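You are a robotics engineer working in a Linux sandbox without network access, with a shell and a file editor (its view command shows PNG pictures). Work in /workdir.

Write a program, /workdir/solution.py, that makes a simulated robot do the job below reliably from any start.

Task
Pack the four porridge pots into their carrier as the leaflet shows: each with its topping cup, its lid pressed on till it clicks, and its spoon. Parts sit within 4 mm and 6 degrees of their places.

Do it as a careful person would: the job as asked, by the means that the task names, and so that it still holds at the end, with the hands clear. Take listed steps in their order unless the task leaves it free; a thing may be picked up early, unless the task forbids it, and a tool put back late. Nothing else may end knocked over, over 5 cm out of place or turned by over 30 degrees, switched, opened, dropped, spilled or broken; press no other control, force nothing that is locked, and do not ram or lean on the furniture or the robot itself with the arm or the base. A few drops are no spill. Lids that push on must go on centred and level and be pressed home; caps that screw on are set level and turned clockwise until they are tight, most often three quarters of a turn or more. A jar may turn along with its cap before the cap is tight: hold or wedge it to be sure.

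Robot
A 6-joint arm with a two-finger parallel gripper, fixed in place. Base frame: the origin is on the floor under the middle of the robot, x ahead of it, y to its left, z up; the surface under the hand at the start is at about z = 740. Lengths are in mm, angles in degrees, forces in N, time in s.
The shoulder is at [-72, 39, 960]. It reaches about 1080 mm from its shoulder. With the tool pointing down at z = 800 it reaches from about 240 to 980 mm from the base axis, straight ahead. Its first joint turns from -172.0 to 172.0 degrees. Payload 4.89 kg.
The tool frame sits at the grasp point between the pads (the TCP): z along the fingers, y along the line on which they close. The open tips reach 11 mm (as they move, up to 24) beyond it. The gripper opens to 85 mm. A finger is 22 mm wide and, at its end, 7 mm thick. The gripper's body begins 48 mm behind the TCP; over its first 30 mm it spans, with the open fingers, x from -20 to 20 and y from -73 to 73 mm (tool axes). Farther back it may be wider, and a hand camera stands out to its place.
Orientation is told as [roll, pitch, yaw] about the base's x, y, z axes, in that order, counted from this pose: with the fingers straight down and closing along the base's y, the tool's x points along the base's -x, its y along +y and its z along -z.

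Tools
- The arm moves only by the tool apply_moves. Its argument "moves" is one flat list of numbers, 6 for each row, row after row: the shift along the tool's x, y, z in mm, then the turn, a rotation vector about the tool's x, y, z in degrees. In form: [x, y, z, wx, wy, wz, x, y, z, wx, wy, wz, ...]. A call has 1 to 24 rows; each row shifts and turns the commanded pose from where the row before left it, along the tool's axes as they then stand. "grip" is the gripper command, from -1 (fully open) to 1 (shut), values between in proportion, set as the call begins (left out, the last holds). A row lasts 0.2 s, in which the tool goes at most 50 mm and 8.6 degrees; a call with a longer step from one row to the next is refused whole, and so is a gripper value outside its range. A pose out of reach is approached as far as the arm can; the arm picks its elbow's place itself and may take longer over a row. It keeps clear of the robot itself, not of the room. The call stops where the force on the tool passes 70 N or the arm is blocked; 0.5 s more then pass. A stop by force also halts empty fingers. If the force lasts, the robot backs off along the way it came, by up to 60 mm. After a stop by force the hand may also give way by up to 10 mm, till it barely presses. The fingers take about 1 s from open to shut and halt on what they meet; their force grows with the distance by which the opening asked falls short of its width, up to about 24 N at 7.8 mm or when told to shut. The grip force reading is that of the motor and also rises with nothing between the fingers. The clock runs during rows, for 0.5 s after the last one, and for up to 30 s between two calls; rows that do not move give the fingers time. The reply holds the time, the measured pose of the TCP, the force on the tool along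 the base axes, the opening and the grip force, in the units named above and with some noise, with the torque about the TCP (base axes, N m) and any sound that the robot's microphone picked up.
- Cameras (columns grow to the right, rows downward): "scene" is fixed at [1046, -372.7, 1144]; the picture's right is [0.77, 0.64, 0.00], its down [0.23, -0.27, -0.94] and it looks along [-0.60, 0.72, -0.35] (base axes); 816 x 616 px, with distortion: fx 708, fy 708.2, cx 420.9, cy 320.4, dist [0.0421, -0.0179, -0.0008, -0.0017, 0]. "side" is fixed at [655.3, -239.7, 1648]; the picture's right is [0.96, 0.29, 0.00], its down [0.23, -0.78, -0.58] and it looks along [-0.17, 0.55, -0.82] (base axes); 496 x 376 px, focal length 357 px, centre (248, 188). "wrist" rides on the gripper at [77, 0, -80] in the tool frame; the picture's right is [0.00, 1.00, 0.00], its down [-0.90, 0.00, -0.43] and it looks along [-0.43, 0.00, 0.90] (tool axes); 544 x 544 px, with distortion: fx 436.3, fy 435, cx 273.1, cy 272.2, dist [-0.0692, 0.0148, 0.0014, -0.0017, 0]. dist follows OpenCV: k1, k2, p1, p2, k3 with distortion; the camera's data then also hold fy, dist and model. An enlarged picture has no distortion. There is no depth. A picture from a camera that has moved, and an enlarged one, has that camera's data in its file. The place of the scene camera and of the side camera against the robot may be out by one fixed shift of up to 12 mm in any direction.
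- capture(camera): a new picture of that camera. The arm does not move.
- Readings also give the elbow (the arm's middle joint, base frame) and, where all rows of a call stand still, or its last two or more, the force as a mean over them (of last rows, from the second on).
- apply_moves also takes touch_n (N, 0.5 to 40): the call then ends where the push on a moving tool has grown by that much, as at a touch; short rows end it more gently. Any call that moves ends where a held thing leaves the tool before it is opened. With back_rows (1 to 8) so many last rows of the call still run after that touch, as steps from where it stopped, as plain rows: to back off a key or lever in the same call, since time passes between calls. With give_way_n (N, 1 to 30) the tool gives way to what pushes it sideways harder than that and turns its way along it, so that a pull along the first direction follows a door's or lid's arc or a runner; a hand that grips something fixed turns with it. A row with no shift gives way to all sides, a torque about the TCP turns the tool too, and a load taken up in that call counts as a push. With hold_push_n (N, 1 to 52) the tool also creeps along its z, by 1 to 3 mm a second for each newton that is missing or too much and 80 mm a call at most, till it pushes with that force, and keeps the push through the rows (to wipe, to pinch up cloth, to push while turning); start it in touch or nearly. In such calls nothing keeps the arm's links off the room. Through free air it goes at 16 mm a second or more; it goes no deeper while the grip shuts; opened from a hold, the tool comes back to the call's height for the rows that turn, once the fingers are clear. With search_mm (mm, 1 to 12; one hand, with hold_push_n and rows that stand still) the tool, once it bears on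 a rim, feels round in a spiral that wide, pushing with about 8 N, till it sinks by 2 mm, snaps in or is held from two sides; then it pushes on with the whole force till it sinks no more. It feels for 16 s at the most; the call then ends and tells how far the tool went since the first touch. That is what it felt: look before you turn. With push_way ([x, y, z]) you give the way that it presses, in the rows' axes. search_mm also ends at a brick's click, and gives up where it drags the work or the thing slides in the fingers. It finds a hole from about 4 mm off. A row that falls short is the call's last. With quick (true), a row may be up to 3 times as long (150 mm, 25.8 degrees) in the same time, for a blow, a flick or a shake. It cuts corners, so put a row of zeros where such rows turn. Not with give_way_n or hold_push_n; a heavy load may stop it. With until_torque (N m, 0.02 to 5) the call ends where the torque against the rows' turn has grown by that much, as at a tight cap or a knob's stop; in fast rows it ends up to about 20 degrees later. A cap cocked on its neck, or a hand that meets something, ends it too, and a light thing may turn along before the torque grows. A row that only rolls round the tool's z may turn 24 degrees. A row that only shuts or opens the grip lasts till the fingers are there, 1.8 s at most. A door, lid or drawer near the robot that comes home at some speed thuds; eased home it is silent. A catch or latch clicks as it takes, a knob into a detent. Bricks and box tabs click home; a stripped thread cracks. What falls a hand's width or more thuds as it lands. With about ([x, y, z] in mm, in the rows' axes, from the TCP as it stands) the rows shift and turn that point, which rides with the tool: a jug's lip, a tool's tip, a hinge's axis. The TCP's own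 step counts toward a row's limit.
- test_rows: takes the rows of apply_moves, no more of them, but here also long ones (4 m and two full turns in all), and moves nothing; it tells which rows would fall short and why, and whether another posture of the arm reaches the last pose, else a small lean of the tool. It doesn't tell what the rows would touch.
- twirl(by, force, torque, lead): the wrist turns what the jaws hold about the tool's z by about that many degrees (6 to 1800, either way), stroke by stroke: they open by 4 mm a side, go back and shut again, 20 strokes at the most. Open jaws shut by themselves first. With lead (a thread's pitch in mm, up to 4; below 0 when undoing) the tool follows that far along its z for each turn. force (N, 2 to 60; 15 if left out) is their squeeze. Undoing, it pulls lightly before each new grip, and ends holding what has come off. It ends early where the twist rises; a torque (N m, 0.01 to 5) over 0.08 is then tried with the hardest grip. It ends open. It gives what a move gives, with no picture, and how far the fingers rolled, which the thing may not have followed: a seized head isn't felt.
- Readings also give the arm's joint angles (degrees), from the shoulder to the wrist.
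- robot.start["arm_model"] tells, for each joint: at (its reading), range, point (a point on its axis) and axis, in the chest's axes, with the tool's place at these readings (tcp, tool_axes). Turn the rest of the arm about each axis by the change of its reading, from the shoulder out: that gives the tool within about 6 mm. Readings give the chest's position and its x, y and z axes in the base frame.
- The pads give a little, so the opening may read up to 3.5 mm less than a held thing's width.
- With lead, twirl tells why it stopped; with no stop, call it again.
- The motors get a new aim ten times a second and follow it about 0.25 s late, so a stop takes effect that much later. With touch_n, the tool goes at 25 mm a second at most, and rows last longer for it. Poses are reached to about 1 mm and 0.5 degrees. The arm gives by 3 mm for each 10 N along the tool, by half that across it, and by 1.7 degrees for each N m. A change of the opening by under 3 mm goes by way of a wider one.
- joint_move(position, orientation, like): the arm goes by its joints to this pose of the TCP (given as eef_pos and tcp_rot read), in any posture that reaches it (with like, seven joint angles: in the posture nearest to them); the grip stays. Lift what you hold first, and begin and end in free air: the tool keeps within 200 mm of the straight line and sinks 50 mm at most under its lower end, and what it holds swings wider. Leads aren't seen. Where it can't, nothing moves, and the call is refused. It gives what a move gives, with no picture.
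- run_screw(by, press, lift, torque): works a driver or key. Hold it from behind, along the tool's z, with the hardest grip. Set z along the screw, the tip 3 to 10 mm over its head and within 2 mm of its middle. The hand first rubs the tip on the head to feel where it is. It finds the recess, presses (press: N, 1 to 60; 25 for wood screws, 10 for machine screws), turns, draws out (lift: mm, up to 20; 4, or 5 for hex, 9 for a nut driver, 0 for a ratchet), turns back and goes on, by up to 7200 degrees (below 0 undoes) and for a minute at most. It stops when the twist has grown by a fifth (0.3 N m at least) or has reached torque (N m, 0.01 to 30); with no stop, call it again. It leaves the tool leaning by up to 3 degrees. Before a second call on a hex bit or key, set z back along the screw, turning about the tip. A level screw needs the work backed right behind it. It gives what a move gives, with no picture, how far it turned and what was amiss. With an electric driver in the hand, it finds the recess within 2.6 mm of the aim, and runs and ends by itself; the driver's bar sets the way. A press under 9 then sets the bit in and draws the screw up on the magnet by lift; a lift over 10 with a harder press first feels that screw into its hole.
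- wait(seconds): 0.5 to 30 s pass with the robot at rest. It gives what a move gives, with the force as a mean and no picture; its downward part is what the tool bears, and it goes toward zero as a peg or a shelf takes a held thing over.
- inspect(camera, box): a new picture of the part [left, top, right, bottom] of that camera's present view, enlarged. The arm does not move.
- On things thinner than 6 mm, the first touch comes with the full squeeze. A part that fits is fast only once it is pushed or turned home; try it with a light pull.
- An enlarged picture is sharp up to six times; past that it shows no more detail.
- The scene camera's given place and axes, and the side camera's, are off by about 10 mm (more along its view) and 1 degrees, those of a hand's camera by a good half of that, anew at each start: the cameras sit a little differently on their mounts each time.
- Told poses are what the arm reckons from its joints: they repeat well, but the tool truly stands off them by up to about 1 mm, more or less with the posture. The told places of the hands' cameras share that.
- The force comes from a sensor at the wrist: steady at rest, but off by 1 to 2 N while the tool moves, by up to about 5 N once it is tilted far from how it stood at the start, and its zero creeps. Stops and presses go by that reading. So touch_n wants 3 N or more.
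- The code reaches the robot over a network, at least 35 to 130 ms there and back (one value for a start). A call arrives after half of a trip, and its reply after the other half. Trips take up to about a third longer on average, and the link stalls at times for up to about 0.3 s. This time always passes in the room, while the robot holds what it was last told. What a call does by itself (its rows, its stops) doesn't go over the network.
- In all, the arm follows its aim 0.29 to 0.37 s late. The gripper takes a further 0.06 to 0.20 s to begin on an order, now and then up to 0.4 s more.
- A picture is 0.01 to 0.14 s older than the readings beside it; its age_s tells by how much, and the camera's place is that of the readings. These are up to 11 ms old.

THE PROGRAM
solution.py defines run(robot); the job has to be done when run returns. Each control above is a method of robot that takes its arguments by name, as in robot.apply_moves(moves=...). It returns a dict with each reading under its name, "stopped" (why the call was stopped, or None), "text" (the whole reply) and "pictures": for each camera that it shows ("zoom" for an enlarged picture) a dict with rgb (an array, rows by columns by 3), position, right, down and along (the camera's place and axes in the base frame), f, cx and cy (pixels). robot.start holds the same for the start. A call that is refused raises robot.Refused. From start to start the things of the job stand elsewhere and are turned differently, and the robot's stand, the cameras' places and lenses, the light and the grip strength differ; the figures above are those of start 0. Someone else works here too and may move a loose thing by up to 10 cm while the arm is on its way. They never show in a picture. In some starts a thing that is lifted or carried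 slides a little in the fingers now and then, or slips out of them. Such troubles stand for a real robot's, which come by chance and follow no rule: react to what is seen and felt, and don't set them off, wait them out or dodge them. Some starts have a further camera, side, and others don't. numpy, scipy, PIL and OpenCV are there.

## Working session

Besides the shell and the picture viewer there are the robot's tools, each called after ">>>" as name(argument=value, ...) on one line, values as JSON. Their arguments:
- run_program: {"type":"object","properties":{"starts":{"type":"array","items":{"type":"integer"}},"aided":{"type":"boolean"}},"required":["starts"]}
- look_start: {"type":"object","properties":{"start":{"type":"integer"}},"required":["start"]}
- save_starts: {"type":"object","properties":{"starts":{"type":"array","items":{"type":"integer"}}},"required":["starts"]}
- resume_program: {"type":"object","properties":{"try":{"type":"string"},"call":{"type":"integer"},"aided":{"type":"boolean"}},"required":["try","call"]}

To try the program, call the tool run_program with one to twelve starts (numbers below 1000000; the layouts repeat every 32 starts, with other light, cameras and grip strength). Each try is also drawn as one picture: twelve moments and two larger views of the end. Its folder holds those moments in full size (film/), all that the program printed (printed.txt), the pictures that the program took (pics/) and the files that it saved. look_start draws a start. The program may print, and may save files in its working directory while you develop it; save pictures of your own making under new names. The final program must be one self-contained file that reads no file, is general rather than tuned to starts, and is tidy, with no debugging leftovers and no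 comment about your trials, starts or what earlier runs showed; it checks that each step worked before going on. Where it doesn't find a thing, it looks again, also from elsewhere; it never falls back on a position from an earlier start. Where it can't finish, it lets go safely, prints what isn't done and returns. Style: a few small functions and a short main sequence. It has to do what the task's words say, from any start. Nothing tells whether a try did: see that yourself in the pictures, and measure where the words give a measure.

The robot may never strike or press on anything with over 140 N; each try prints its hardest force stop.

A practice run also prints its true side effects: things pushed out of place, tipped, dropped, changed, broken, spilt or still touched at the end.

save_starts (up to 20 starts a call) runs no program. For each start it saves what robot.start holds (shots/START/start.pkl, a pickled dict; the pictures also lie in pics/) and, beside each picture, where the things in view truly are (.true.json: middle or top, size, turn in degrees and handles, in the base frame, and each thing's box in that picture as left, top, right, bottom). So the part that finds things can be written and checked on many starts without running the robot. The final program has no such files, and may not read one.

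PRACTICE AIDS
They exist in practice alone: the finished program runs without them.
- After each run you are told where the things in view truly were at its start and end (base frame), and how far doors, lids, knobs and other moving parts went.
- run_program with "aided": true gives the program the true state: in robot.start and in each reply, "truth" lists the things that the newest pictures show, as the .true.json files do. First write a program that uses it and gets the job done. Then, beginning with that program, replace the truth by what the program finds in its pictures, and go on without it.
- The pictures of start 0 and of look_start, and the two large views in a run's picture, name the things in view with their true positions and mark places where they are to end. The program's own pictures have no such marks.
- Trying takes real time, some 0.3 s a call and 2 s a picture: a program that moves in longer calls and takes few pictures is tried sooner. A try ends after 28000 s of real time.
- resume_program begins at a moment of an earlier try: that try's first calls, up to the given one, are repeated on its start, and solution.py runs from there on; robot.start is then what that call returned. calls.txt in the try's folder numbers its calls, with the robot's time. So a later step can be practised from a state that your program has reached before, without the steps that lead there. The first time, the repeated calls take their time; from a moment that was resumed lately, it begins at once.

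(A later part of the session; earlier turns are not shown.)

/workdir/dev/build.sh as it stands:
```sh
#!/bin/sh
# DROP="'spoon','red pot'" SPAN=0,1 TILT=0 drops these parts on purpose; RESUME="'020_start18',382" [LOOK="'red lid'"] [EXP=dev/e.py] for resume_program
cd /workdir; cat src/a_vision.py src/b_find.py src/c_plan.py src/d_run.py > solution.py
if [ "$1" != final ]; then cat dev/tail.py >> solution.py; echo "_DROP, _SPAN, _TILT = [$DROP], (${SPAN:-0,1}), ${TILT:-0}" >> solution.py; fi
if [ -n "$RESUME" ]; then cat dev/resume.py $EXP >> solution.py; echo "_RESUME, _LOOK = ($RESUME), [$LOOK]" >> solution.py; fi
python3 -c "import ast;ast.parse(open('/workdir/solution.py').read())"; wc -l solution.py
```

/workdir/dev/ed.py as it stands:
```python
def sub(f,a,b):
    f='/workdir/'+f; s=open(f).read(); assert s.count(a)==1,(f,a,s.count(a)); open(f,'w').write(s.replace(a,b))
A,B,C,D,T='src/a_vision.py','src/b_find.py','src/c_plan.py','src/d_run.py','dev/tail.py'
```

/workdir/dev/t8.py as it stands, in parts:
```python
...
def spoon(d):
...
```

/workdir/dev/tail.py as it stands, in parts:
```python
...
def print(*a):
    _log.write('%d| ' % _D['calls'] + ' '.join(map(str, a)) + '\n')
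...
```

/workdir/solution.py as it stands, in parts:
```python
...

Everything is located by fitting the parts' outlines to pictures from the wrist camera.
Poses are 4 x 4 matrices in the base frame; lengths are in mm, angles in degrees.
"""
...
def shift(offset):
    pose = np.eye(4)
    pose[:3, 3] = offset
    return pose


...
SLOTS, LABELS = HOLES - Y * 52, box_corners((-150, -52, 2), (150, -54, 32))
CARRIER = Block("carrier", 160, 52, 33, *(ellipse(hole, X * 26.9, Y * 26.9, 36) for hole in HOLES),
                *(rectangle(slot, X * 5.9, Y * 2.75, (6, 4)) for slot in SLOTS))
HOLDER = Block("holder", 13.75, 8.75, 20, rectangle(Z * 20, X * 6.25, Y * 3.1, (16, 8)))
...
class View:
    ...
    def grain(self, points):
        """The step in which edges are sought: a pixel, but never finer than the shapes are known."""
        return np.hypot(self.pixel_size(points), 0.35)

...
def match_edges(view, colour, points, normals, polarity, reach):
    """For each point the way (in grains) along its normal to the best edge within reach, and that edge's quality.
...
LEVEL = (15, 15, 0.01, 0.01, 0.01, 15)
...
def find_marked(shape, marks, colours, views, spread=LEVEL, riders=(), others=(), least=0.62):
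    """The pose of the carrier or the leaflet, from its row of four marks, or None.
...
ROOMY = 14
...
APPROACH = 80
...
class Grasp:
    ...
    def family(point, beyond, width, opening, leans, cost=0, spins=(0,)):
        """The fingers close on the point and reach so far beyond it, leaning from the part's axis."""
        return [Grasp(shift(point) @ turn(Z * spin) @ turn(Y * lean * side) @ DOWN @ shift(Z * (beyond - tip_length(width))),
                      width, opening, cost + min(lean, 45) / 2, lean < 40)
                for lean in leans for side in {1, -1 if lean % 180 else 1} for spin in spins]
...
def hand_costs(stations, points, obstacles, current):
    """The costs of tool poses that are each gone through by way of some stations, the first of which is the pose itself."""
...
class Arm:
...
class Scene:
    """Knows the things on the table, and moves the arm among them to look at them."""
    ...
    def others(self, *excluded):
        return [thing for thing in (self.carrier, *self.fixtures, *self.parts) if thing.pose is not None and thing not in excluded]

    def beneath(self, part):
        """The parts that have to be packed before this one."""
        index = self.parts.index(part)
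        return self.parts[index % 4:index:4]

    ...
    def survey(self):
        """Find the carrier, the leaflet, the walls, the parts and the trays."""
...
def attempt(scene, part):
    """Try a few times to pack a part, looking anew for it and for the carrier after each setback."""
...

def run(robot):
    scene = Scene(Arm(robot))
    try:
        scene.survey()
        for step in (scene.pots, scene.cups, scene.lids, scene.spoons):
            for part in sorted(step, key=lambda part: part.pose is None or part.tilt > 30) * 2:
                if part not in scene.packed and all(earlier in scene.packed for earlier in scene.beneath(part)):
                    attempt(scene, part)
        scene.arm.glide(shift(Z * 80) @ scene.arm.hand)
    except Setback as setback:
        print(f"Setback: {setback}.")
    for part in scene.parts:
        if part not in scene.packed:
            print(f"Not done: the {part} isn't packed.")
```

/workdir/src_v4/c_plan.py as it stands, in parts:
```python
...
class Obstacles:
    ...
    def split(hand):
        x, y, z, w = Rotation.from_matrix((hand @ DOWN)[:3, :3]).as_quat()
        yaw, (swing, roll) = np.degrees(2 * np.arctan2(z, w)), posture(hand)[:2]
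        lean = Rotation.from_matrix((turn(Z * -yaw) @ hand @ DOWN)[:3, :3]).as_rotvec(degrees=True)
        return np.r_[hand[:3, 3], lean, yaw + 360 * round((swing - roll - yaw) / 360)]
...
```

```bash
cd /workdir && awk 'length>130 {print FILENAME": "FNR": "$0}' src/*.py
```

```text
src/a_vision.py: 431:                 matches.append((np.c_[np.hstack(row) / view.grain(placed)[:, None], polarity[use]], np.where(polarity[use], 1, 0.3),
src/c_plan.py: 156:         cost = (np.linalg.norm(np.gradient(way, axis=0), axis=1) * (1 + hazard)).sum() * (ROOMY / room) ** 0.5 + 20 * (ROOMY - room)
src/c_plan.py: 211:         return family(Z * 76.5, 15, 57.3, 72, slight) + family(Z * 44, 14, 52, 72, steep[:7], 10) + family(Z * 44, 3, 52, 62, steep[1:6], 40)
src/c_plan.py: 213:         return family(Z * 12, 7, 58.3, 72, slight[:3]) + family(Z * 13, 3, 58.3, 72, slight, 15) + family(Z * 8, 0, 58.3, 72, steep, 20)
src/c_plan.py: 215:         return family(Z * 23, 3, 52, 68, slight) + family(Z * 23, 0, 52, 68, steep[:5], 20) + family(Z * 19, -5, 49.3, 68, steep[5:], 20)
src/c_plan.py: 275:         costs = hand_costs([*(shift(way * share) @ hands for share in shares), hands @ shift(Z * -APPROACH)], points, obstacles, current)
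src/d_run.py: 133:         return [thing for thing in (self.carrier, *self.fixtures, *self.parts) if thing.pose is not None and thing not in excluded]
src/d_run.py: 274:                 found.pose = find_marked(CARRIER, SLOTS, ["slot"] * 4, views, LEVEL, riders, self.others(self.carrier, *self.packed), 0.5)
src/d_run.py: 313:         if holder.shape is HOLDER and all(np.linalg.norm(spoon.middle - holder.middle) > 60 for spoon in scene.others(part, holder, *scene.fixtures)):
```

```bash
cd /workdir/dev && cat > p32.py <<'EOF'
from ed import *
sub(A, '''Everything is located by fitting the parts' outlines to pictures from the wrist camera.
''', '''The leaflet's order is pots, cups, lids, spoons. Everything is located by fitting the parts' outlines to
pictures from the wrist camera: before each grip, over each seat, and again once a part has been let go.
''')
sub(A, '''                matches.append((np.c_[np.hstack(row) / view.grain(placed)[:, None], polarity[use]], np.where(polarity[use], 1, 0.3),
                                *match_edges(view, thing.colour, placed, turned, polarity[use], reach)))
''', '''                row = np.c_[np.hstack(row) / view.grain(placed)[:, None], polarity[use]]
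                matches.append((row, np.where(polarity[use], 1, 0.3),
                                *match_edges(view, thing.colour, placed, turned, polarity[use], reach)))
''')
sub(C, '''        cost = (np.linalg.norm(np.gradient(way, axis=0), axis=1) * (1 + hazard)).sum() * (ROOMY / room) ** 0.5 + 20 * (ROOMY - room)
''', '''        lengths = np.linalg.norm(np.gradient(way, axis=0), axis=1)
        cost = (lengths * (1 + hazard)).sum() * (ROOMY / room) ** 0.5 + 20 * (ROOMY - room)
''')
sub(C, '''        return family(Z * 76.5, 15, 57.3, 72, slight) + family(Z * 44, 14, 52, 72, steep[:7], 10) + family(Z * 44, 3, 52, 62, steep[1:6], 40)
''', '''        return (family(Z * 76.5, 15, 57.3, 72, slight) + family(Z * 44, 14, 52, 72, steep[:7], 10)
                + family(Z * 44, 3, 52, 62, steep[1:6], 40))
''')
sub(C, '''        return family(Z * 12, 7, 58.3, 72, slight[:3]) + family(Z * 13, 3, 58.3, 72, slight, 15) + family(Z * 8, 0, 58.3, 72, steep, 20)
''', '''        return (family(Z * 12, 7, 58.3, 72, slight[:3]) + family(Z * 13, 3, 58.3, 72, slight, 15)
                + family(Z * 8, 0, 58.3, 72, steep, 20))
''')
sub(C, '''        return family(Z * 23, 3, 52, 68, slight) + family(Z * 23, 0, 52, 68, steep[:5], 20) + family(Z * 19, -5, 49.3, 68, steep[5:], 20)
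''', '''        return (family(Z * 23, 3, 52, 68, slight) + family(Z * 23, 0, 52, 68, steep[:5], 20)
                + family(Z * 19, -5, 49.3, 68, steep[5:], 20))
''')
sub(C, '''        costs = hand_costs([*(shift(way * share) @ hands for share in shares), hands @ shift(Z * -APPROACH)], points, obstacles, current)
''', '''        stations = [*(shift(way * share) @ hands for share in shares), hands @ shift(Z * -APPROACH)]
        costs = hand_costs(stations, points, obstacles, current)
''')
sub(D, '''        return [thing for thing in (self.carrier, *self.fixtures, *self.parts) if thing.pose is not None and thing not in excluded]
''', '''        things = (self.carrier, *self.fixtures, *self.parts)
        return [thing for thing in things if thing.pose is not None and thing not in excluded]
''')
sub(D, '''                found.pose = find_marked(CARRIER, SLOTS, ["slot"] * 4, views, LEVEL, riders, self.others(self.carrier, *self.packed), 0.5)
''', '''                loose = self.others(self.carrier, *self.packed)
                found.pose = find_marked(CARRIER, SLOTS, ["slot"] * 4, views, LEVEL, riders, loose, 0.5)
''')
sub(D, '''        if holder.shape is HOLDER and all(np.linalg.norm(spoon.middle - holder.middle) > 60 for spoon in scene.others(part, holder, *scene.fixtures)):
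''', '''        vacant = all(np.linalg.norm(other.middle - holder.middle) > 60 for other in scene.others(part, *scene.fixtures))
        if holder.shape is HOLDER and vacant:
''')
sub(D, '''def run(robot):
    scene = Scene(Arm(robot))
    try:
        scene.survey()
        for step in (scene.pots, scene.cups, scene.lids, scene.spoons):
            for part in sorted(step, key=lambda part: part.pose is None or part.tilt > 30) * 2:
                if part not in scene.packed and all(earlier in scene.packed for earlier in scene.beneath(part)):
                    attempt(scene, part)
''', '''def pack_step(scene, parts):
    """One step of the leaflet: the upright parts first, and in a second round those that were left over."""
    for part in sorted(parts, key=lambda part: part.pose is None or part.tilt > 30) * 2:
        if part not in scene.packed and all(earlier in scene.packed for earlier in scene.beneath(part)):
            attempt(scene, part)


def run(robot):
    scene = Scene(Arm(robot))
    try:
        scene.survey()
        for parts in (scene.pots, scene.cups, scene.lids, scene.spoons):
            pack_step(scene, parts)
''')
EOF
python3 p32.py && cd .. && sh dev/build.sh final && python3 -c "import solution" && tail -45 solution.py && cp solution.py src_v4/final_031.py; rm -rf __pycache__
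```

```text
1472 solution.py
            scene.search(part)
        grasp, place = approach(scene, part)
        take(scene, part, grasp)
        put(scene, place)
        if place.host is scene.seat(part).host:
            scene.check_seat(part)
        else:
            scene.search(part)
    raise Setback(f"the {part} didn't get to its place")


def attempt(scene, part):
    """Try a few times to pack a part, looking anew for it and for the carrier after each setback."""
    scene.arm.heard = ""
    for _ in range(4):
        try:
            return pack(scene, part)
        except Setback as setback:
            print(f"Setback: {setback}.")
        let_go(scene)
        with suppress(Setback):
            scene.search(part)
        with suppress(Setback):
            scene.search_carrier()


def pack_step(scene, parts):
    """One step of the leaflet: the upright parts first, and in a second round those that were left over."""
    for part in sorted(parts, key=lambda part: part.pose is None or part.tilt > 30) * 2:
        if part not in scene.packed and all(earlier in scene.packed for earlier in scene.beneath(part)):
            attempt(scene, part)


def run(robot):
    scene = Scene(Arm(robot))
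    try:
        scene.survey()
        for parts in (scene.pots, scene.cups, scene.lids, scene.spoons):
            pack_step(scene, parts)
        scene.arm.glide(shift(Z * 80) @ scene.arm.hand)
    except Setback as setback:
        print(f"Setback: {setback}.")
    for part in scene.parts:
        if part not in scene.packed:
            print(f"Not done: the {part} isn't packed.")
```

>>> run_program(starts=[104,105,106,107,108,109,110,111,112,113,114,115])

```text
start 104: the program ran to its end; ended at 554 s after 274 calls; force stops 0; side effects: none; picture: runs/031_start104/film.png
truly, at the start (base frame, mm): pot carrier middle [422.0, 606.0, 756.0], turned -41.0 degrees; porridge pot middle [269.0, 566.0, 782.0], turned -78.0 degrees; hazelnut cup middle [104.0, 613.0, 754.0], turned 113.0 degrees; porridge spoon middle [142.0, 677.0, 804.0], turned -45.0 degrees; porridge pot middle [119.0, 933.0, 782.0], turned -97.0 degrees; chocolate cup middle [355.0, 505.0, 754.0], turned -113.0 degrees; porridge spoon middle [71.0, 747.0, 804.0], turned -45.0 degrees; porridge pot middle [202.0, 836.0, 792.0], turned -73.0 degrees; raspberry cup middle [52.0, 867.0, 754.0], turned -178.0 degrees; porridge spoon middle [495.0, 323.0, 804.0], turned -45.0 degrees; porridge pot middle [438.0, 783.0, 767.0], turned 51.0 degrees; banana cup middle [612.0, 451.0, 764.0], turned -133.0 degrees; porridge spoon middle [566.0, 252.0, 804.0], turned -45.0 degrees; pot lid middle [747.0, 332.0, 759.0], turned 23.0 degrees; pot lid middle [619.0, 586.0, 750.0], turned 142.0 degrees; pot lid middle [430.0, 374.0, 756.0], turned 119.0 degrees
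truly, at the end (base frame, mm): pot carrier middle [422.0, 606.0, 756.0], turned -41.0 degrees; porridge pot middle [344.0, 694.0, 796.0], turned -79.0 degrees; hazelnut cup middle [343.0, 694.0, 834.0], turned 141.0 degrees; porridge spoon middle [311.0, 654.0, 803.0], turned -41.0 degrees; porridge pot middle [402.0, 642.0, 796.0], turned -89.0 degrees; chocolate cup middle [402.0, 642.0, 834.0], turned -115.0 degrees; porridge spoon middle [370.0, 603.0, 803.0], turned -43.0 degrees; porridge pot middle [461.0, 592.0, 796.0], turned -95.0 degrees; raspberry cup middle [461.0, 593.0, 834.0], turned 142.0 degrees; porridge spoon middle [426.0, 550.0, 803.0], turned -42.0 degrees; porridge pot middle [520.0, 539.0, 796.0], turned -148.0 degrees; banana cup middle [520.0, 539.0, 834.0], turned -124.0 degrees; porridge spoon middle [485.0, 501.0, 803.0], turned -42.0 degrees; pot lid middle [344.0, 694.0, 841.0], turned 70.0 degrees; pot lid middle [402.0, 642.0, 841.0], turned 111.0 degrees; pot lid middle [461.0, 592.0, 841.0], turned 129.0 degrees

start 105: the program ran to its end; ended at 924 s after 442 calls; force stops 0; side effects: none; picture: runs/031_start105/film.png
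truly, at the start (base frame, mm): pot carrier middle [451.0, 423.0, 756.0], turned 41.0 degrees; porridge pot middle [160.0, 692.0, 782.0], turned 113.0 degrees; hazelnut cup middle [501.0, 267.0, 754.0], turned 88.0 degrees; porridge spoon middle [248.0, 500.0, 804.0], turned -45.0 degrees; porridge pot middle [278.0, 738.0, 792.0], turned -28.0 degrees; chocolate cup middle [611.0, 68.0, 754.0], turned 125.0 degrees; porridge spoon middle [177.0, 571.0, 804.0], turned -45.0 degrees; porridge pot middle [299.0, 568.0, 792.0], turned -10.0 degrees; raspberry cup middle [207.0, 465.0, 754.0], turned -165.0 degrees; porridge spoon middle [602.0, 146.0, 804.0], turned -45.0 degrees; porridge pot middle [420.0, 829.0, 767.0], turned 138.0 degrees; banana cup middle [695.0, 442.0, 754.0], turned -136.0 degrees; porridge spoon middle [672.0, 76.0, 804.0], turned -45.0 degrees; pot lid middle [760.0, 210.0, 760.0], turned -46.0 degrees; pot lid middle [899.0, 154.0, 750.0], turned 103.0 degrees; pot lid middle [810.0, 72.0, 750.0], turned 172.0 degrees
truly, at the end (base frame, mm): pot carrier middle [451.0, 423.0, 756.0], turned 41.0 degrees; porridge pot middle [354.0, 357.0, 796.0], turned 74.0 degrees; hazelnut cup middle [353.0, 357.0, 834.0], turned 97.0 degrees; porridge spoon middle [388.0, 319.0, 803.0], turned 41.0 degrees; porridge pot middle [413.0, 409.0, 796.0], turned -57.0 degrees; chocolate cup middle [413.0, 409.0, 834.0], turned -5.0 degrees; porridge spoon middle [446.0, 369.0, 803.0], turned 42.0 degrees; porridge pot middle [472.0, 460.0, 796.0], turned -30.0 degrees; raspberry cup middle [472.0, 460.0, 834.0], turned 86.0 degrees; porridge spoon middle [504.0, 420.0, 803.0], turned 42.0 degrees; porridge pot middle [530.0, 510.0, 796.0], turned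 -110.0 degrees; banana cup middle [530.0, 511.0, 834.0], turned -125.0 degrees; porridge spoon middle [563.0, 472.0, 803.0], turned 41.0 degrees; pot lid middle [354.0, 357.0, 841.0], turned -25.0 degrees; pot lid middle [413.0, 409.0, 841.0], turned 64.0 degrees; pot lid middle [472.0, 460.0, 841.0], turned -67.0 degrees
Setback: the green spoon slipped out of the fingers.
Setback: the green spoon wasn't between the fingers.

start 106: the program ran to its end; ended at 654 s after 303 calls; force stops 0; side effects: none; picture: runs/031_start106/film.png
truly, at the start (base frame, mm): pot carrier middle [448.0, 437.0, 756.0], turned -126.0 degrees; porridge pot middle [-33.0, 726.0, 787.0], turned 49.0 degrees; hazelnut cup middle [293.0, 491.0, 754.0], turned -113.0 degrees; porridge spoon middle [93.0, 579.0, 804.0], turned -46.0 degrees; porridge pot middle [261.0, 718.0, 792.0], turned -170.0 degrees; chocolate cup middle [464.0, 127.0, 754.0], turned -159.0 degrees; porridge spoon middle [23.0, 651.0, 804.0], turned -46.0 degrees; porridge pot middle [63.0, 834.0, 782.0], turned -72.0 degrees; raspberry cup middle [224.0, 539.0, 754.0], turned 47.0 degrees; porridge spoon middle [480.0, 210.0, 804.0], turned -42.0 degrees; porridge pot middle [276.0, 854.0, 782.0], turned 46.0 degrees; banana cup middle [648.0, 118.0, 759.0], turned -7.0 degrees; porridge spoon middle [554.0, 143.0, 804.0], turned -42.0 degrees; pot lid middle [641.0, 427.0, 760.0], turned -166.0 degrees; pot lid middle [735.0, 189.0, 750.0], turned 14.0 degrees; pot lid middle [795.0, 304.0, 756.0], turned 12.0 degrees
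truly, at the end (base frame, mm): pot carrier middle [448.0, 437.0, 756.0], turned -126.0 degrees; porridge pot middle [528.0, 523.0, 796.0], turned -7.0 degrees; hazelnut cup middle [528.0, 524.0, 834.0], turned -109.0 degrees; porridge spoon middle [488.0, 552.0, 803.0], turned -126.0 degrees; porridge pot middle [482.0, 462.0, 796.0], turned 163.0 degrees; chocolate cup middle [482.0, 462.0, 834.0], turned -96.0 degrees; porridge spoon middle [441.0, 492.0, 803.0], turned -126.0 degrees; porridge pot middle [436.0, 397.0, 796.0], turned -119.0 degrees; raspberry cup middle [436.0, 397.0, 834.0], turned 22.0 degrees; porridge spoon middle [395.0, 428.0, 803.0], turned -126.0 degrees; porridge pot middle [389.0, 335.0, 796.0], turned 10.0 degrees; banana cup middle [389.0, 336.0, 834.0], turned 36.0 degrees; porridge spoon middle [350.0, 364.0, 803.0], turned -126.0 degrees; pot lid middle [528.0, 523.0, 841.0], turned -172.0 degrees; pot lid middle [482.0, 462.0, 841.0], turned -23.0 degrees; pot lid middle [436.0, 397.0, 841.0], turned 38.0 degrees

start 107: the program ran to its end; ended at 650 s after 319 calls; force stops 0; side effects: none; picture: runs/031_start107/film.png
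truly, at the start (base frame, mm): pot carrier middle [454.0, 494.0, 756.0], turned -46.0 degrees; porridge pot middle [462.0, 677.0, 782.0], turned 62.0 degrees; hazelnut cup middle [256.0, 446.0, 754.0], turned -12.0 degrees; porridge spoon middle [177.0, 570.0, 804.0], turned -45.0 degrees; porridge pot middle [152.0, 892.0, 767.0], turned -145.0 degrees; chocolate cup middle [616.0, 35.0, 759.0], turned -147.0 degrees; porridge spoon middle [107.0, 641.0, 804.0], turned -45.0 degrees; porridge pot middle [362.0, 830.0, 782.0], turned -128.0 degrees; raspberry cup middle [188.0, 721.0, 764.0], turned 142.0 degrees; porridge spoon middle [537.0, 181.0, 804.0], turned -48.0 degrees; porridge pot middle [393.0, 740.0, 792.0], turned 157.0 degrees; banana cup middle [355.0, 379.0, 754.0], turned 47.0 degrees; porridge spoon middle [603.0, 107.0, 804.0], turned -48.0 degrees; pot lid middle [667.0, 434.0, 750.0], turned 54.0 degrees; pot lid middle [596.0, 214.0, 760.0], turned 77.0 degrees; pot lid middle [849.0, 371.0, 750.0], turned -153.0 degrees
truly, at the end (base frame, mm): pot carrier middle [454.0, 494.0, 756.0], turned -46.0 degrees; porridge pot middle [383.0, 588.0, 796.0], turned 47.0 degrees; hazelnut cup middle [383.0, 589.0, 834.0], turned -18.0 degrees; porridge spoon middle [346.0, 553.0, 803.0], turned -46.0 degrees; porridge pot middle [437.0, 533.0, 796.0], turned 154.0 degrees; chocolate cup middle [437.0, 533.0, 834.0], turned -93.0 degrees; porridge spoon middle [400.0, 497.0, 803.0], turned -47.0 degrees; porridge pot middle [491.0, 476.0, 796.0], turned -144.0 degrees; raspberry cup middle [491.0, 476.0, 834.0], turned 106.0 degrees; porridge spoon middle [452.0, 440.0, 803.0], turned -46.0 degrees; porridge pot middle [545.0, 419.0, 796.0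], turned -180.0 degrees; banana cup middle [545.0, 420.0, 834.0], turned 41.0 degrees; porridge spoon middle [507.0, 383.0, 803.0], turned -47.0 degrees; pot lid middle [383.0, 588.0, 841.0], turned 77.0 degrees; pot lid middle [437.0, 533.0, 841.0], turned 154.0 degrees; pot lid middle [491.0, 476.0, 841.0], turned -130.0 degrees
Setback: the yellow lid slipped out of the fingers.

start 108: the program ran to its end; ended at 664 s after 322 calls; force stops 0; side effects: none; picture: runs/031_start108/film.png
truly, at the start (base frame, mm): pot carrier middle [650.0, 499.0, 756.0], turned -136.0 degrees; porridge pot middle [554.0, 870.0, 782.0], turned 78.0 degrees; hazelnut cup middle [575.0, 591.0, 754.0], turned 17.0 degrees; porridge spoon middle [340.0, 609.0, 804.0], turned -44.0 degrees; porridge pot middle [489.0, 778.0, 792.0], turned -43.0 degrees; chocolate cup middle [918.0, 185.0, 754.0], turned -90.0 degrees; porridge spoon middle [268.0, 679.0, 804.0], turned -44.0 degrees; porridge pot middle [431.0, 949.0, 787.0], turned -72.0 degrees; raspberry cup middle [213.0, 739.0, 760.0], turned 175.0 degrees; porridge spoon middle [708.0, 252.0, 804.0], turned -45.0 degrees; porridge pot middle [291.0, 843.0, 782.0], turned -71.0 degrees; banana cup middle [965.0, 347.0, 764.0], turned 37.0 degrees; porridge spoon middle [778.0, 182.0, 804.0], turned -45.0 degrees; pot lid middle [616.0, 275.0, 750.0], turned -73.0 degrees; pot lid middle [827.0, 514.0, 750.0], turned -67.0 degrees; pot lid middle [774.0, 103.0, 750.0], turned 117.0 degrees
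truly, at the end (base frame, mm): pot carrier middle [650.0, 499.0, 756.0], turned -136.0 degrees; porridge pot middle [744.0, 571.0, 796.0], turned 22.0 degrees; hazelnut cup middle [744.0, 570.0, 834.0], turned 21.0 degrees; porridge spoon middle [709.0, 607.0, 803.0], turned -136.0 degrees; porridge pot middle [688.0, 517.0, 796.0], turned -129.0 degrees; chocolate cup middle [688.0, 517.0, 834.0], turned -56.0 degrees; porridge spoon middle [653.0, 553.0, 803.0], turned -136.0 degrees; porridge pot middle [632.0, 462.0, 796.0], turned -126.0 degrees; raspberry cup middle [632.0, 463.0, 834.0], turned 126.0 degrees; porridge spoon middle [596.0, 500.0, 803.0], turned -136.0 degrees; porridge pot middle [575.0, 408.0, 796.0], turned -107.0 degrees; banana cup middle [576.0, 408.0, 834.0], turned 71.0 degrees; porridge spoon middle [539.0, 446.0, 803.0], turned -136.0 degrees; pot lid middle [744.0, 571.0, 841.0], turned -30.0 degrees; pot lid middle [688.0, 517.0, 841.0], turned -83.0 degrees; pot lid middle [632.0, 462.0, 841.0], turned 162.0 degrees

start 109: the program ran to its end; ended at 661 s after 316 calls; force stops 0; side effects: none; picture: runs/031_start109/film.png
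truly, at the start (base frame, mm): pot carrier middle [541.0, 442.0, 756.0], turned -48.0 degrees; porridge pot middle [355.0, 330.0, 782.0], turned 136.0 degrees; hazelnut cup middle [462.0, 360.0, 754.0], turned -129.0 degrees; porridge spoon middle [229.0, 503.0, 804.0], turned -40.0 degrees; porridge pot middle [153.0, 721.0, 782.0], turned -156.0 degrees; chocolate cup middle [693.0, -13.0, 754.0], turned -155.0 degrees; porridge spoon middle [152.0, 568.0, 804.0], turned -40.0 degrees; porridge pot middle [360.0, 847.0, 767.0], turned 137.0 degrees; raspberry cup middle [471.0, 738.0, 754.0], turned 113.0 degrees; porridge spoon middle [602.0, 146.0, 804.0], turned -45.0 degrees; porridge pot middle [220.0, 652.0, 792.0], turned -112.0 degrees; banana cup middle [440.0, 269.0, 754.0], turned -123.0 degrees; porridge spoon middle [672.0, 76.0, 804.0], turned -45.0 degrees; pot lid middle [762.0, 189.0, 760.0], turned -132.0 degrees; pot lid middle [672.0, 231.0, 760.0], turned -108.0 degrees; pot lid middle [907.0, 164.0, 750.0], turned 113.0 degrees
truly, at the end (base frame, mm): pot carrier middle [541.0, 442.0, 756.0], turned -48.0 degrees; porridge pot middle [473.0, 538.0, 796.0], turned 148.0 degrees; hazelnut cup middle [473.0, 539.0, 834.0], turned -47.0 degrees; porridge spoon middle [434.0, 505.0, 803.0], turned -49.0 degrees; porridge pot middle [526.0, 481.0, 796.0], turned -144.0 degrees; chocolate cup middle [526.0, 481.0, 834.0], turned -113.0 degrees; porridge spoon middle [487.0, 446.0, 803.0], turned -48.0 degrees; porridge pot middle [576.0, 422.0, 796.0], turned -140.0 degrees; raspberry cup middle [575.0, 422.0, 834.0], turned 85.0 degrees; porridge spoon middle [539.0, 387.0, 803.0], turned -48.0 degrees; porridge pot middle [628.0, 363.0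, 796.0], turned -150.0 degrees; banana cup middle [627.0, 364.0, 834.0], turned -121.0 degrees; porridge spoon middle [591.0, 329.0, 803.0], turned -49.0 degrees; pot lid middle [473.0, 538.0, 841.0], turned -90.0 degrees; pot lid middle [526.0, 481.0, 841.0], turned -86.0 degrees; pot lid middle [576.0, 422.0, 841.0], turned 134.0 degrees

start 110: the program ran to its end; ended at 580 s after 283 calls; force stops 0; side effects: none; picture: runs/031_start110/film.png
truly, at the start (base frame, mm): pot carrier middle [488.0, 532.0, 756.0], turned 140.0 degrees; porridge pot middle [371.0, 387.0, 782.0], turned -94.0 degrees; hazelnut cup middle [98.0, 560.0, 754.0], turned -47.0 degrees; porridge spoon middle [177.0, 570.0, 804.0], turned -45.0 degrees; porridge pot middle [287.0, 701.0, 792.0], turned -135.0 degrees; chocolate cup middle [618.0, 77.0, 759.0], turned -113.0 degrees; porridge spoon middle [107.0, 641.0, 804.0], turned -45.0 degrees; porridge pot middle [266.0, 854.0, 792.0], turned 35.0 degrees; raspberry cup middle [242.0, 475.0, 754.0], turned 31.0 degrees; porridge spoon middle [531.0, 217.0, 804.0], turned -45.0 degrees; porridge pot middle [170.0, 776.0, 792.0], turned -26.0 degrees; banana cup middle [745.0, 394.0, 764.0], turned -12.0 degrees; porridge spoon middle [602.0, 146.0, 804.0], turned -45.0 degrees; pot lid middle [714.0, 127.0, 755.0], turned 166.0 degrees; pot lid middle [630.0, 238.0, 760.0], turned 23.0 degrees; pot lid middle [457.0, 310.0, 750.0], turned 139.0 degrees
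truly, at the end (base frame, mm): pot carrier middle [488.0, 532.0, 756.0], turned 140.0 degrees; porridge pot middle [568.0, 444.0, 796.0], turned -105.0 degrees; hazelnut cup middle [568.0, 444.0, 834.0], turned -87.0 degrees; porridge spoon middle [599.0, 482.0, 803.0], turned 140.0 degrees; porridge pot middle [510.0, 497.0, 796.0], turned 155.0 degrees; chocolate cup middle [510.0, 496.0, 834.0], turned -65.0 degrees; porridge spoon middle [542.0, 534.0, 803.0], turned 140.0 degrees; porridge pot middle [450.0, 546.0, 796.0], turned 5.0 degrees; raspberry cup middle [451.0, 546.0, 834.0], turned 20.0 degrees; porridge spoon middle [482.0, 585.0, 803.0], turned 140.0 degrees; porridge pot middle [391.0, 597.0, 796.0], turned -56.0 degrees; banana cup middle [390.0, 597.0, 834.0], turned 17.0 degrees; porridge spoon middle [423.0, 635.0, 803.0], turned 140.0 degrees; pot lid middle [568.0, 444.0, 841.0], turned -164.0 degrees; pot lid middle [510.0, 497.0, 841.0], turned 73.0 degrees; pot lid middle [450.0, 546.0, 841.0], turned 148.0 degrees

start 111: the program ran to its end; ended at 548 s after 279 calls; force stops 0; side effects: none; picture: runs/031_start111/film.png
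truly, at the start (base frame, mm): pot carrier middle [428.0, 538.0, 756.0], turned -45.0 degrees; porridge pot middle [223.0, 663.0, 792.0], turned -68.0 degrees; hazelnut cup middle [34.0, 759.0, 759.0], turned -50.0 degrees; porridge spoon middle [142.0, 606.0, 804.0], turned -45.0 degrees; porridge pot middle [244.0, 547.0, 782.0], turned -19.0 degrees; chocolate cup middle [660.0, 146.0, 754.0], turned -58.0 degrees; porridge spoon middle [71.0, 677.0, 804.0], turned -45.0 degrees; porridge pot middle [263.0, 819.0, 792.0], turned -126.0 degrees; raspberry cup middle [85.0, 586.0, 754.0], turned 7.0 degrees; porridge spoon middle [496.0, 256.0, 804.0], turned -46.0 degrees; porridge pot middle [434.0, 690.0, 767.0], turned 44.0 degrees; banana cup middle [629.0, 264.0, 764.0], turned 42.0 degrees; porridge spoon middle [565.0, 184.0, 804.0], turned -46.0 degrees; pot lid middle [316.0, 424.0, 750.0], turned -103.0 degrees; pot lid middle [658.0, 440.0, 760.0], turned -22.0 degrees; pot lid middle [788.0, 316.0, 760.0], turned -50.0 degrees
truly, at the end (base frame, mm): pot carrier middle [428.0, 538.0, 756.0], turned -45.0 degrees; porridge pot middle [355.0, 630.0, 796.0], turned -82.0 degrees; hazelnut cup middle [355.0, 630.0, 834.0], turned -85.0 degrees; porridge spoon middle [319.0, 595.0, 803.0], turned -45.0 degrees; porridge pot middle [411.0, 576.0, 796.0], turned 6.0 degrees; chocolate cup middle [411.0, 576.0, 834.0], turned -13.0 degrees; porridge spoon middle [376.0, 542.0, 803.0], turned -45.0 degrees; porridge pot middle [467.0, 520.0, 796.0], turned -140.0 degrees; raspberry cup middle [467.0, 521.0, 834.0], turned -68.0 degrees; porridge spoon middle [428.0, 485.0, 803.0], turned -45.0 degrees; porridge pot middle [521.0, 466.0, 796.0], turned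 172.0 degrees; banana cup middle [521.0, 466.0, 834.0], turned 67.0 degrees; porridge spoon middle [484.0, 428.0, 803.0], turned -45.0 degrees; pot lid middle [355.0, 630.0, 841.0], turned -89.0 degrees; pot lid middle [411.0, 576.0, 841.0], turned -8.0 degrees; pot lid middle [467.0, 520.0, 841.0], turned -25.0 degrees

start 112: the program ran to its end; ended at 902 s after 427 calls; force stops 0; side effects: none; picture: runs/031_start112/film.png
truly, at the start (base frame, mm): pot carrier middle [569.0, 538.0, 756.0], turned -45.0 degrees; porridge pot middle [211.0, 704.0, 792.0], turned -130.0 degrees; hazelnut cup middle [325.0, 639.0, 764.0], turned 46.0 degrees; porridge spoon middle [250.0, 603.0, 804.0], turned -43.0 degrees; porridge pot middle [171.0, 807.0, 782.0], turned 128.0 degrees; chocolate cup middle [484.0, 436.0, 754.0], turned -173.0 degrees; porridge spoon middle [176.0, 671.0, 804.0], turned -43.0 degrees; porridge pot middle [333.0, 896.0, 792.0], turned 136.0 degrees; raspberry cup middle [308.0, 546.0, 760.0], turned -102.0 degrees; porridge spoon middle [637.0, 252.0, 804.0], turned -45.0 degrees; porridge pot middle [461.0, 877.0, 767.0], turned -56.0 degrees; banana cup middle [386.0, 500.0, 754.0], turned -107.0 degrees; porridge spoon middle [708.0, 182.0, 804.0], turned -45.0 degrees; pot lid middle [909.0, 421.0, 750.0], turned -135.0 degrees; pot lid middle [964.0, 292.0, 750.0], turned 101.0 degrees; pot lid middle [720.0, 365.0, 760.0], turned 100.0 degrees
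truly, at the end (base frame, mm): pot carrier middle [569.0, 538.0, 756.0], turned -45.0 degrees; porridge pot middle [496.0, 631.0, 796.0], turned -155.0 degrees; hazelnut cup middle [496.0, 632.0, 834.0], turned 41.0 degrees; porridge spoon middle [461.0, 595.0, 803.0], turned -44.0 degrees; porridge pot middle [552.0, 576.0, 796.0], turned 142.0 degrees; chocolate cup middle [552.0, 576.0, 834.0], turned -168.0 degrees; porridge spoon middle [516.0, 539.0, 803.0], turned -45.0 degrees; porridge pot middle [607.0, 521.0, 796.0], turned 110.0 degrees; raspberry cup middle [606.0, 522.0, 834.0], turned -121.0 degrees; porridge spoon middle [571.0, 487.0, 803.0], turned -45.0 degrees; porridge pot middle [662.0, 466.0, 796.0], turned -2.0 degrees; banana cup middle [662.0, 466.0, 834.0], turned -122.0 degrees; porridge spoon middle [626.0, 429.0, 803.0], turned -45.0 degrees; pot lid middle [496.0, 631.0, 841.0], turned -17.0 degrees; pot lid middle [552.0, 576.0, 841.0], turned 105.0 degrees; pot lid middle [607.0, 521.0, 841.0], turned 115.0 degrees
Setback: the green pot slipped out of the fingers.
Setback: the red spoon didn't go in.

start 113: the program ran to its end; ended at 608 s after 295 calls; force stops 0; side effects: none; picture: runs/031_start113/film.png
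truly, at the start (base frame, mm): pot carrier middle [572.0, 448.0, 756.0], turned -141.0 degrees; porridge pot middle [470.0, 704.0, 792.0], turned -127.0 degrees; hazelnut cup middle [262.0, 497.0, 754.0], turned -134.0 degrees; porridge spoon middle [248.0, 571.0, 804.0], turned -45.0 degrees; porridge pot middle [399.0, 892.0, 782.0], turned -159.0 degrees; chocolate cup middle [798.0, 405.0, 764.0], turned -120.0 degrees; porridge spoon middle [177.0, 641.0, 804.0], turned -45.0 degrees; porridge pot middle [316.0, 757.0, 792.0], turned -74.0 degrees; raspberry cup middle [244.0, 695.0, 764.0], turned 72.0 degrees; porridge spoon middle [602.0, 217.0, 804.0], turned -45.0 degrees; porridge pot middle [446.0, 585.0, 782.0], turned -127.0 degrees; banana cup middle [767.0, 13.0, 754.0], turned 106.0 degrees; porridge spoon middle [672.0, 146.0, 804.0], turned -45.0 degrees; pot lid middle [636.0, 273.0, 760.0], turned 58.0 degrees; pot lid middle [801.0, 200.0, 760.0], turned -128.0 degrees; pot lid middle [916.0, 345.0, 750.0], turned -78.0 degrees
truly, at the end (base frame, mm): pot carrier middle [572.0, 448.0, 756.0], turned -141.0 degrees; porridge pot middle [672.0, 509.0, 796.0], turned -149.0 degrees; hazelnut cup middle [672.0, 509.0, 834.0], turned 174.0 degrees; porridge spoon middle [640.0, 550.0, 803.0], turned -141.0 degrees; porridge pot middle [611.0, 462.0, 796.0], turned 169.0 degrees; chocolate cup middle [611.0, 462.0, 834.0], turned -112.0 degrees; porridge spoon middle [582.0, 500.0, 803.0], turned -142.0 degrees; porridge pot middle [551.0, 412.0, 796.0], turned -106.0 degrees; raspberry cup middle [550.0, 412.0, 834.0], turned 41.0 degrees; porridge spoon middle [519.0, 453.0, 803.0], turned -141.0 degrees; porridge pot middle [490.0, 363.0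, 796.0], turned -150.0 degrees; banana cup middle [491.0, 364.0, 834.0], turned 144.0 degrees; porridge spoon middle [459.0, 403.0, 803.0], turned -142.0 degrees; pot lid middle [672.0, 509.0, 841.0], turned 87.0 degrees; pot lid middle [611.0, 462.0, 841.0], turned -100.0 degrees; pot lid middle [551.0, 412.0, 841.0], turned -80.0 degrees

start 114: the program ran to its end; ended at 558 s after 283 calls; force stops 0; side effects: none; picture: runs/031_start114/film.png
truly, at the start (base frame, mm): pot carrier middle [463.0, 573.0, 756.0], turned -45.0 degrees; porridge pot middle [265.0, 487.0, 782.0], turned 65.0 degrees; hazelnut cup middle [297.0, 751.0, 764.0], turned 132.0 degrees; porridge spoon middle [180.0, 641.0, 804.0], turned -39.0 degrees; porridge pot middle [149.0, 843.0, 792.0], turned 32.0 degrees; chocolate cup middle [745.0, 298.0, 764.0], turned -11.0 degrees; porridge spoon middle [102.0, 703.0, 804.0], turned -39.0 degrees; porridge pot middle [255.0, 933.0, 792.0], turned -25.0 degrees; raspberry cup middle [300.0, 594.0, 754.0], turned 122.0 degrees; porridge spoon middle [531.0, 288.0, 804.0], turned -45.0 degrees; porridge pot middle [338.0, 841.0, 792.0], turned -9.0 degrees; banana cup middle [513.0, 226.0, 754.0], turned -64.0 degrees; porridge spoon middle [602.0, 217.0, 804.0], turned -45.0 degrees; pot lid middle [636.0, 566.0, 750.0], turned 28.0 degrees; pot lid middle [460.0, 370.0, 750.0], turned 155.0 degrees; pot lid middle [566.0, 340.0, 760.0], turned 145.0 degrees
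truly, at the end (base frame, mm): pot carrier middle [463.0, 573.0, 756.0], turned -45.0 degrees; porridge pot middle [391.0, 666.0, 796.0], turned 71.0 degrees; hazelnut cup middle [391.0, 666.0, 834.0], turned 127.0 degrees; porridge spoon middle [353.0, 630.0, 803.0], turned -45.0 degrees; porridge pot middle [446.0, 611.0, 796.0], turned 38.0 degrees; chocolate cup middle [446.0, 611.0, 834.0], turned 14.0 degrees; porridge spoon middle [409.0, 575.0, 803.0], turned -46.0 degrees; porridge pot middle [501.0, 556.0, 796.0], turned -50.0 degrees; raspberry cup middle [501.0, 556.0, 834.0], turned 148.0 degrees; porridge spoon middle [465.0, 520.0, 803.0], turned -46.0 degrees; porridge pot middle [556.0, 500.0, 796.0], turned -43.0 degrees; banana cup middle [556.0, 500.0, 834.0], turned -9.0 degrees; porridge spoon middle [521.0, 464.0, 803.0], turned -45.0 degrees; pot lid middle [391.0, 666.0, 841.0], turned 53.0 degrees; pot lid middle [446.0, 611.0, 841.0], turned -80.0 degrees; pot lid middle [501.0, 556.0, 841.0], turned 140.0 degrees

start 115: the program ran to its end; ended at 573 s after 282 calls; force stops 0; side effects: none; picture: runs/031_start115/film.png
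truly, at the start (base frame, mm): pot carrier middle [503.0, 613.0, 756.0], turned -48.0 degrees; porridge pot middle [583.0, 699.0, 782.0], turned -78.0 degrees; hazelnut cup middle [279.0, 721.0, 764.0], turned -135.0 degrees; porridge spoon middle [213.0, 677.0, 804.0], turned -45.0 degrees; porridge pot middle [260.0, 588.0, 782.0], turned -9.0 degrees; chocolate cup middle [737.0, 207.0, 759.0], turned 164.0 degrees; porridge spoon middle [142.0, 747.0, 804.0], turned -45.0 degrees; porridge pot middle [258.0, 882.0, 792.0], turned -176.0 degrees; raspberry cup middle [135.0, 958.0, 754.0], turned -46.0 degrees; porridge spoon middle [583.0, 320.0, 804.0], turned -50.0 degrees; porridge pot middle [350.0, 930.0, 792.0], turned -75.0 degrees; banana cup middle [340.0, 518.0, 754.0], turned -175.0 degrees; porridge spoon middle [647.0, 243.0, 804.0], turned -50.0 degrees; pot lid middle [511.0, 340.0, 755.0], turned 52.0 degrees; pot lid middle [804.0, 257.0, 756.0], turned 50.0 degrees; pot lid middle [856.0, 420.0, 760.0], turned -62.0 degrees
truly, at the end (base frame, mm): pot carrier middle [503.0, 613.0, 756.0], turned -48.0 degrees; porridge pot middle [434.0, 709.0, 796.0], turned -75.0 degrees; hazelnut cup middle [434.0, 709.0, 834.0], turned -173.0 degrees; porridge spoon middle [397.0, 674.0, 803.0], turned -48.0 degrees; porridge pot middle [486.0, 651.0, 796.0], turned 13.0 degrees; chocolate cup middle [486.0, 651.0, 834.0], turned -150.0 degrees; porridge spoon middle [450.0, 618.0, 803.0], turned -48.0 degrees; porridge pot middle [540.0, 593.0, 796.0], turned 167.0 degrees; raspberry cup middle [540.0, 593.0, 834.0], turned -53.0 degrees; porridge spoon middle [502.0, 560.0, 803.0], turned -48.0 degrees; porridge pot middle [592.0, 537.0, 796.0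], turned -52.0 degrees; banana cup middle [592.0, 537.0, 834.0], turned 167.0 degrees; porridge spoon middle [555.0, 502.0, 803.0], turned -47.0 degrees; pot lid middle [434.0, 709.0, 841.0], turned 64.0 degrees; pot lid middle [486.0, 651.0, 841.0], turned 93.0 degrees; pot lid middle [540.0, 593.0, 841.0], turned -39.0 degrees
```

```bash
cd /workdir && cat > dev/measure.py <<'EOF'
import numpy as np,sys
# start: carrier x y yaw | per day: pot x y, cup x y, spoon x y yaw   (heights were 796/834/841/803 throughout; lids had the pots' x y)
def measure(text):
    for l in text.strip().split('\n'):
        v=np.array(l.replace('|',' ').split(),float); s,(cx,cy,yaw),d=v[0],v[1:4],v[4:].reshape(4,7)
        a=np.radians(yaw);R=np.array([[np.cos(a),-np.sin(a)],[np.sin(a),np.cos(a)]]); xs=np.array([-117,-39,39,117.])
        loc=lambda p:(p-[cx,cy])@R
        e=lambda p,y:np.linalg.norm(loc(p)-np.c_[xs,[y]*4],axis=1).max()
        print(int(s),'pot %.1f cup %.1f spoon %.1f mm, spoon turn %.0f deg'%(e(d[:,:2],14),e(d[:,2:4],14),e(d[:,4:6],-38),abs((d[:,6]-yaw+180)%360-180).max()), np.round(loc(d[:,4:6])-np.c_[xs,[-38]*4],1).tolist())
if __name__=='__main__': measure(sys.stdin.read())
EOF
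python3 dev/measure.py <<'EOF'
104 422 606 -41|344 694 343 694 311 654 -41|402 642 402 642 370 603 -43|461 592 461 593 426 550 -42|520 539 520 539 485 501 -42
105 451 423 41|354 357 353 357 388 319 41|413 409 413 409 446 369 42|472 460 472 460 504 420 42|530 510 530 511 563 472 41
106 448 437 -126|528 523 528 524 488 552 -126|482 462 482 462 441 492 -126|436 397 436 397 395 428 -126|389 335 389 336 350 364 -126
107 454 494 -46|383 588 383 589 346 553 -46|437 533 437 533 400 497 -47|491 476 491 476 452 440 -46|545 419 545 420 507 383 -47
108 650 499 -136|744 571 744 570 709 607 -136|688 517 688 517 653 553 -136|632 462 632 463 596 500 -136|575 408 576 408 539 446 -136
109 541 442 -48|473 538 473 539 434 505 -49|526 481 526 481 487 446 -48|576 422 575 422 539 387 -48|628 363 627 364 591 329 -49
110 488 532 140|568 444 568 444 599 482 140|510 497 510 496 542 534 140|450 546 451 546 482 585 140|391 597 390 597 423 635 140
111 428 538 -45|355 630 355 630 319 595 -45|411 576 411 576 376 542 -45|467 520 467 521 428 485 -45|521 466 521 466 484 428 -45
112 569 538 -45|496 631 496 632 461 595 -44|552 576 552 576 516 539 -45|607 521 606 522 571 487 -45|662 466 662 466 626 429 -45
113 572 448 -141|672 509 672 509 640 550 -141|611 462 611 462 582 500 -142|551 412 550 412 519 453 -141|490 363 491 364 459 403 -142
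114 463 573 -45|391 666 391 666 353 630 -45|446 611 446 611 409 575 -46|501 556 501 556 465 520 -46|556 500 556 500 521 464 -45
115 503 613 -48|434 709 434 709 397 674 -48|486 651 486 651 450 618 -48|540 593 540 593 502 560 -48|592 537 592 537 555 502 -47
EOF
ls runs/031_start104 runs/031_start104/film; python3 - <<'EOF'
import cv2,glob,numpy as np
ims=[]
for s in range(104,116):
    im=cv2.imread(f'/workdir/runs/031_start{s}/film.png'); h=im.shape[0]
    f=sorted(glob.glob(f'/workdir/runs/031_start{s}/film/*'))
    print(s,f[-2:]) if s==104 else None
EOF
```

```text
104 pot 1.3 cup 2.1 spoon 2.4 mm, spoon turn 2 deg [[1.7, 1.4], [1.7, 1.6], [0.8, -1.6], [-0.6, 0.1]]
105 pot 1.2 cup 1.2 spoon 1.5 mm, spoon turn 1 deg [[1.2, 0.8], [-0.2, 0.5], [-1.0, 1.0], [-0.3, 1.5]]
106 pot 1.8 cup 2.4 spoon 2.8 mm, spoon turn 0 deg [[0.5, 2.8], [-1.4, 0.0], [-0.6, 0.4], [-0.3, 1.6]]
107 pot 1.2 cup 1.2 spoon 1.8 mm, spoon turn 1 deg [[-0.5, 1.3], [-0.7, 1.2], [-1.5, -1.0], [-0.3, -1.0]]
108 pot 1.0 cup 1.2 spoon 1.4 mm, spoon turn 0 deg [[-0.5, 1.3], [-0.7, 1.2], [-0.9, -0.2], [-0.3, -1.0]]
109 pot 2.2 cup 2.7 spoon 1.6 mm, spoon turn 1 deg [[-1.4, 0.6], [-0.1, 0.5], [0.5, -0.3], [0.4, -0.5]]
110 pot 2.2 cup 2.2 spoon 5.0 mm, spoon turn 0 deg [[-0.2, 5.0], [-1.1, 1.8], [-0.3, 1.3], [-1.0, 0.9]]
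111 pot 1.6 cup 1.7 spoon 4.1 mm, spoon turn 0 deg [[-0.4, 1.2], [-0.6, 4.1], [-1.5, 0.5], [0.4, -0.2]]
112 pot 0.9 cup 1.7 spoon 3.7 mm, spoon turn 1 deg [[0.3, 1.9], [0.8, 1.2], [-1.5, 3.4], [0.4, 1.2]]
113 pot 1.8 cup 1.8 spoon 4.2 mm, spoon turn 1 deg [[-0.0, 1.5], [-1.5, 3.9], [-1.0, 0.8], [-0.9, 1.9]]
114 pot 0.9 cup 0.9 spoon 2.2 mm, spoon turn 1 deg [[-1.1, 0.5], [-0.6, 1.2], [-0.1, 1.9], [1.1, 1.9]]
115 pot 1.6 cup 1.6 spoon 2.4 mm, spoon turn 1 deg [[0.7, 0.0], [-0.2, 2.0], [-0.3, 1.8], [0.3, 2.4]]
runs/031_start104:
calls.txt
film
film.png
pics
printed.txt
solution.py

runs/031_start104/film:
00_0s.png
01_30s.png
02_68s.png
03_92s.png
04_126s.png
05_160s.png
06_189s.png
07_240s.png
08_301s.png
09_375s.png
10_463s.png
11_554s.png
104 ['/workdir/runs/031_start104/film/10_463s.png', '/workdir/runs/031_start104/film/11_554s.png']
```

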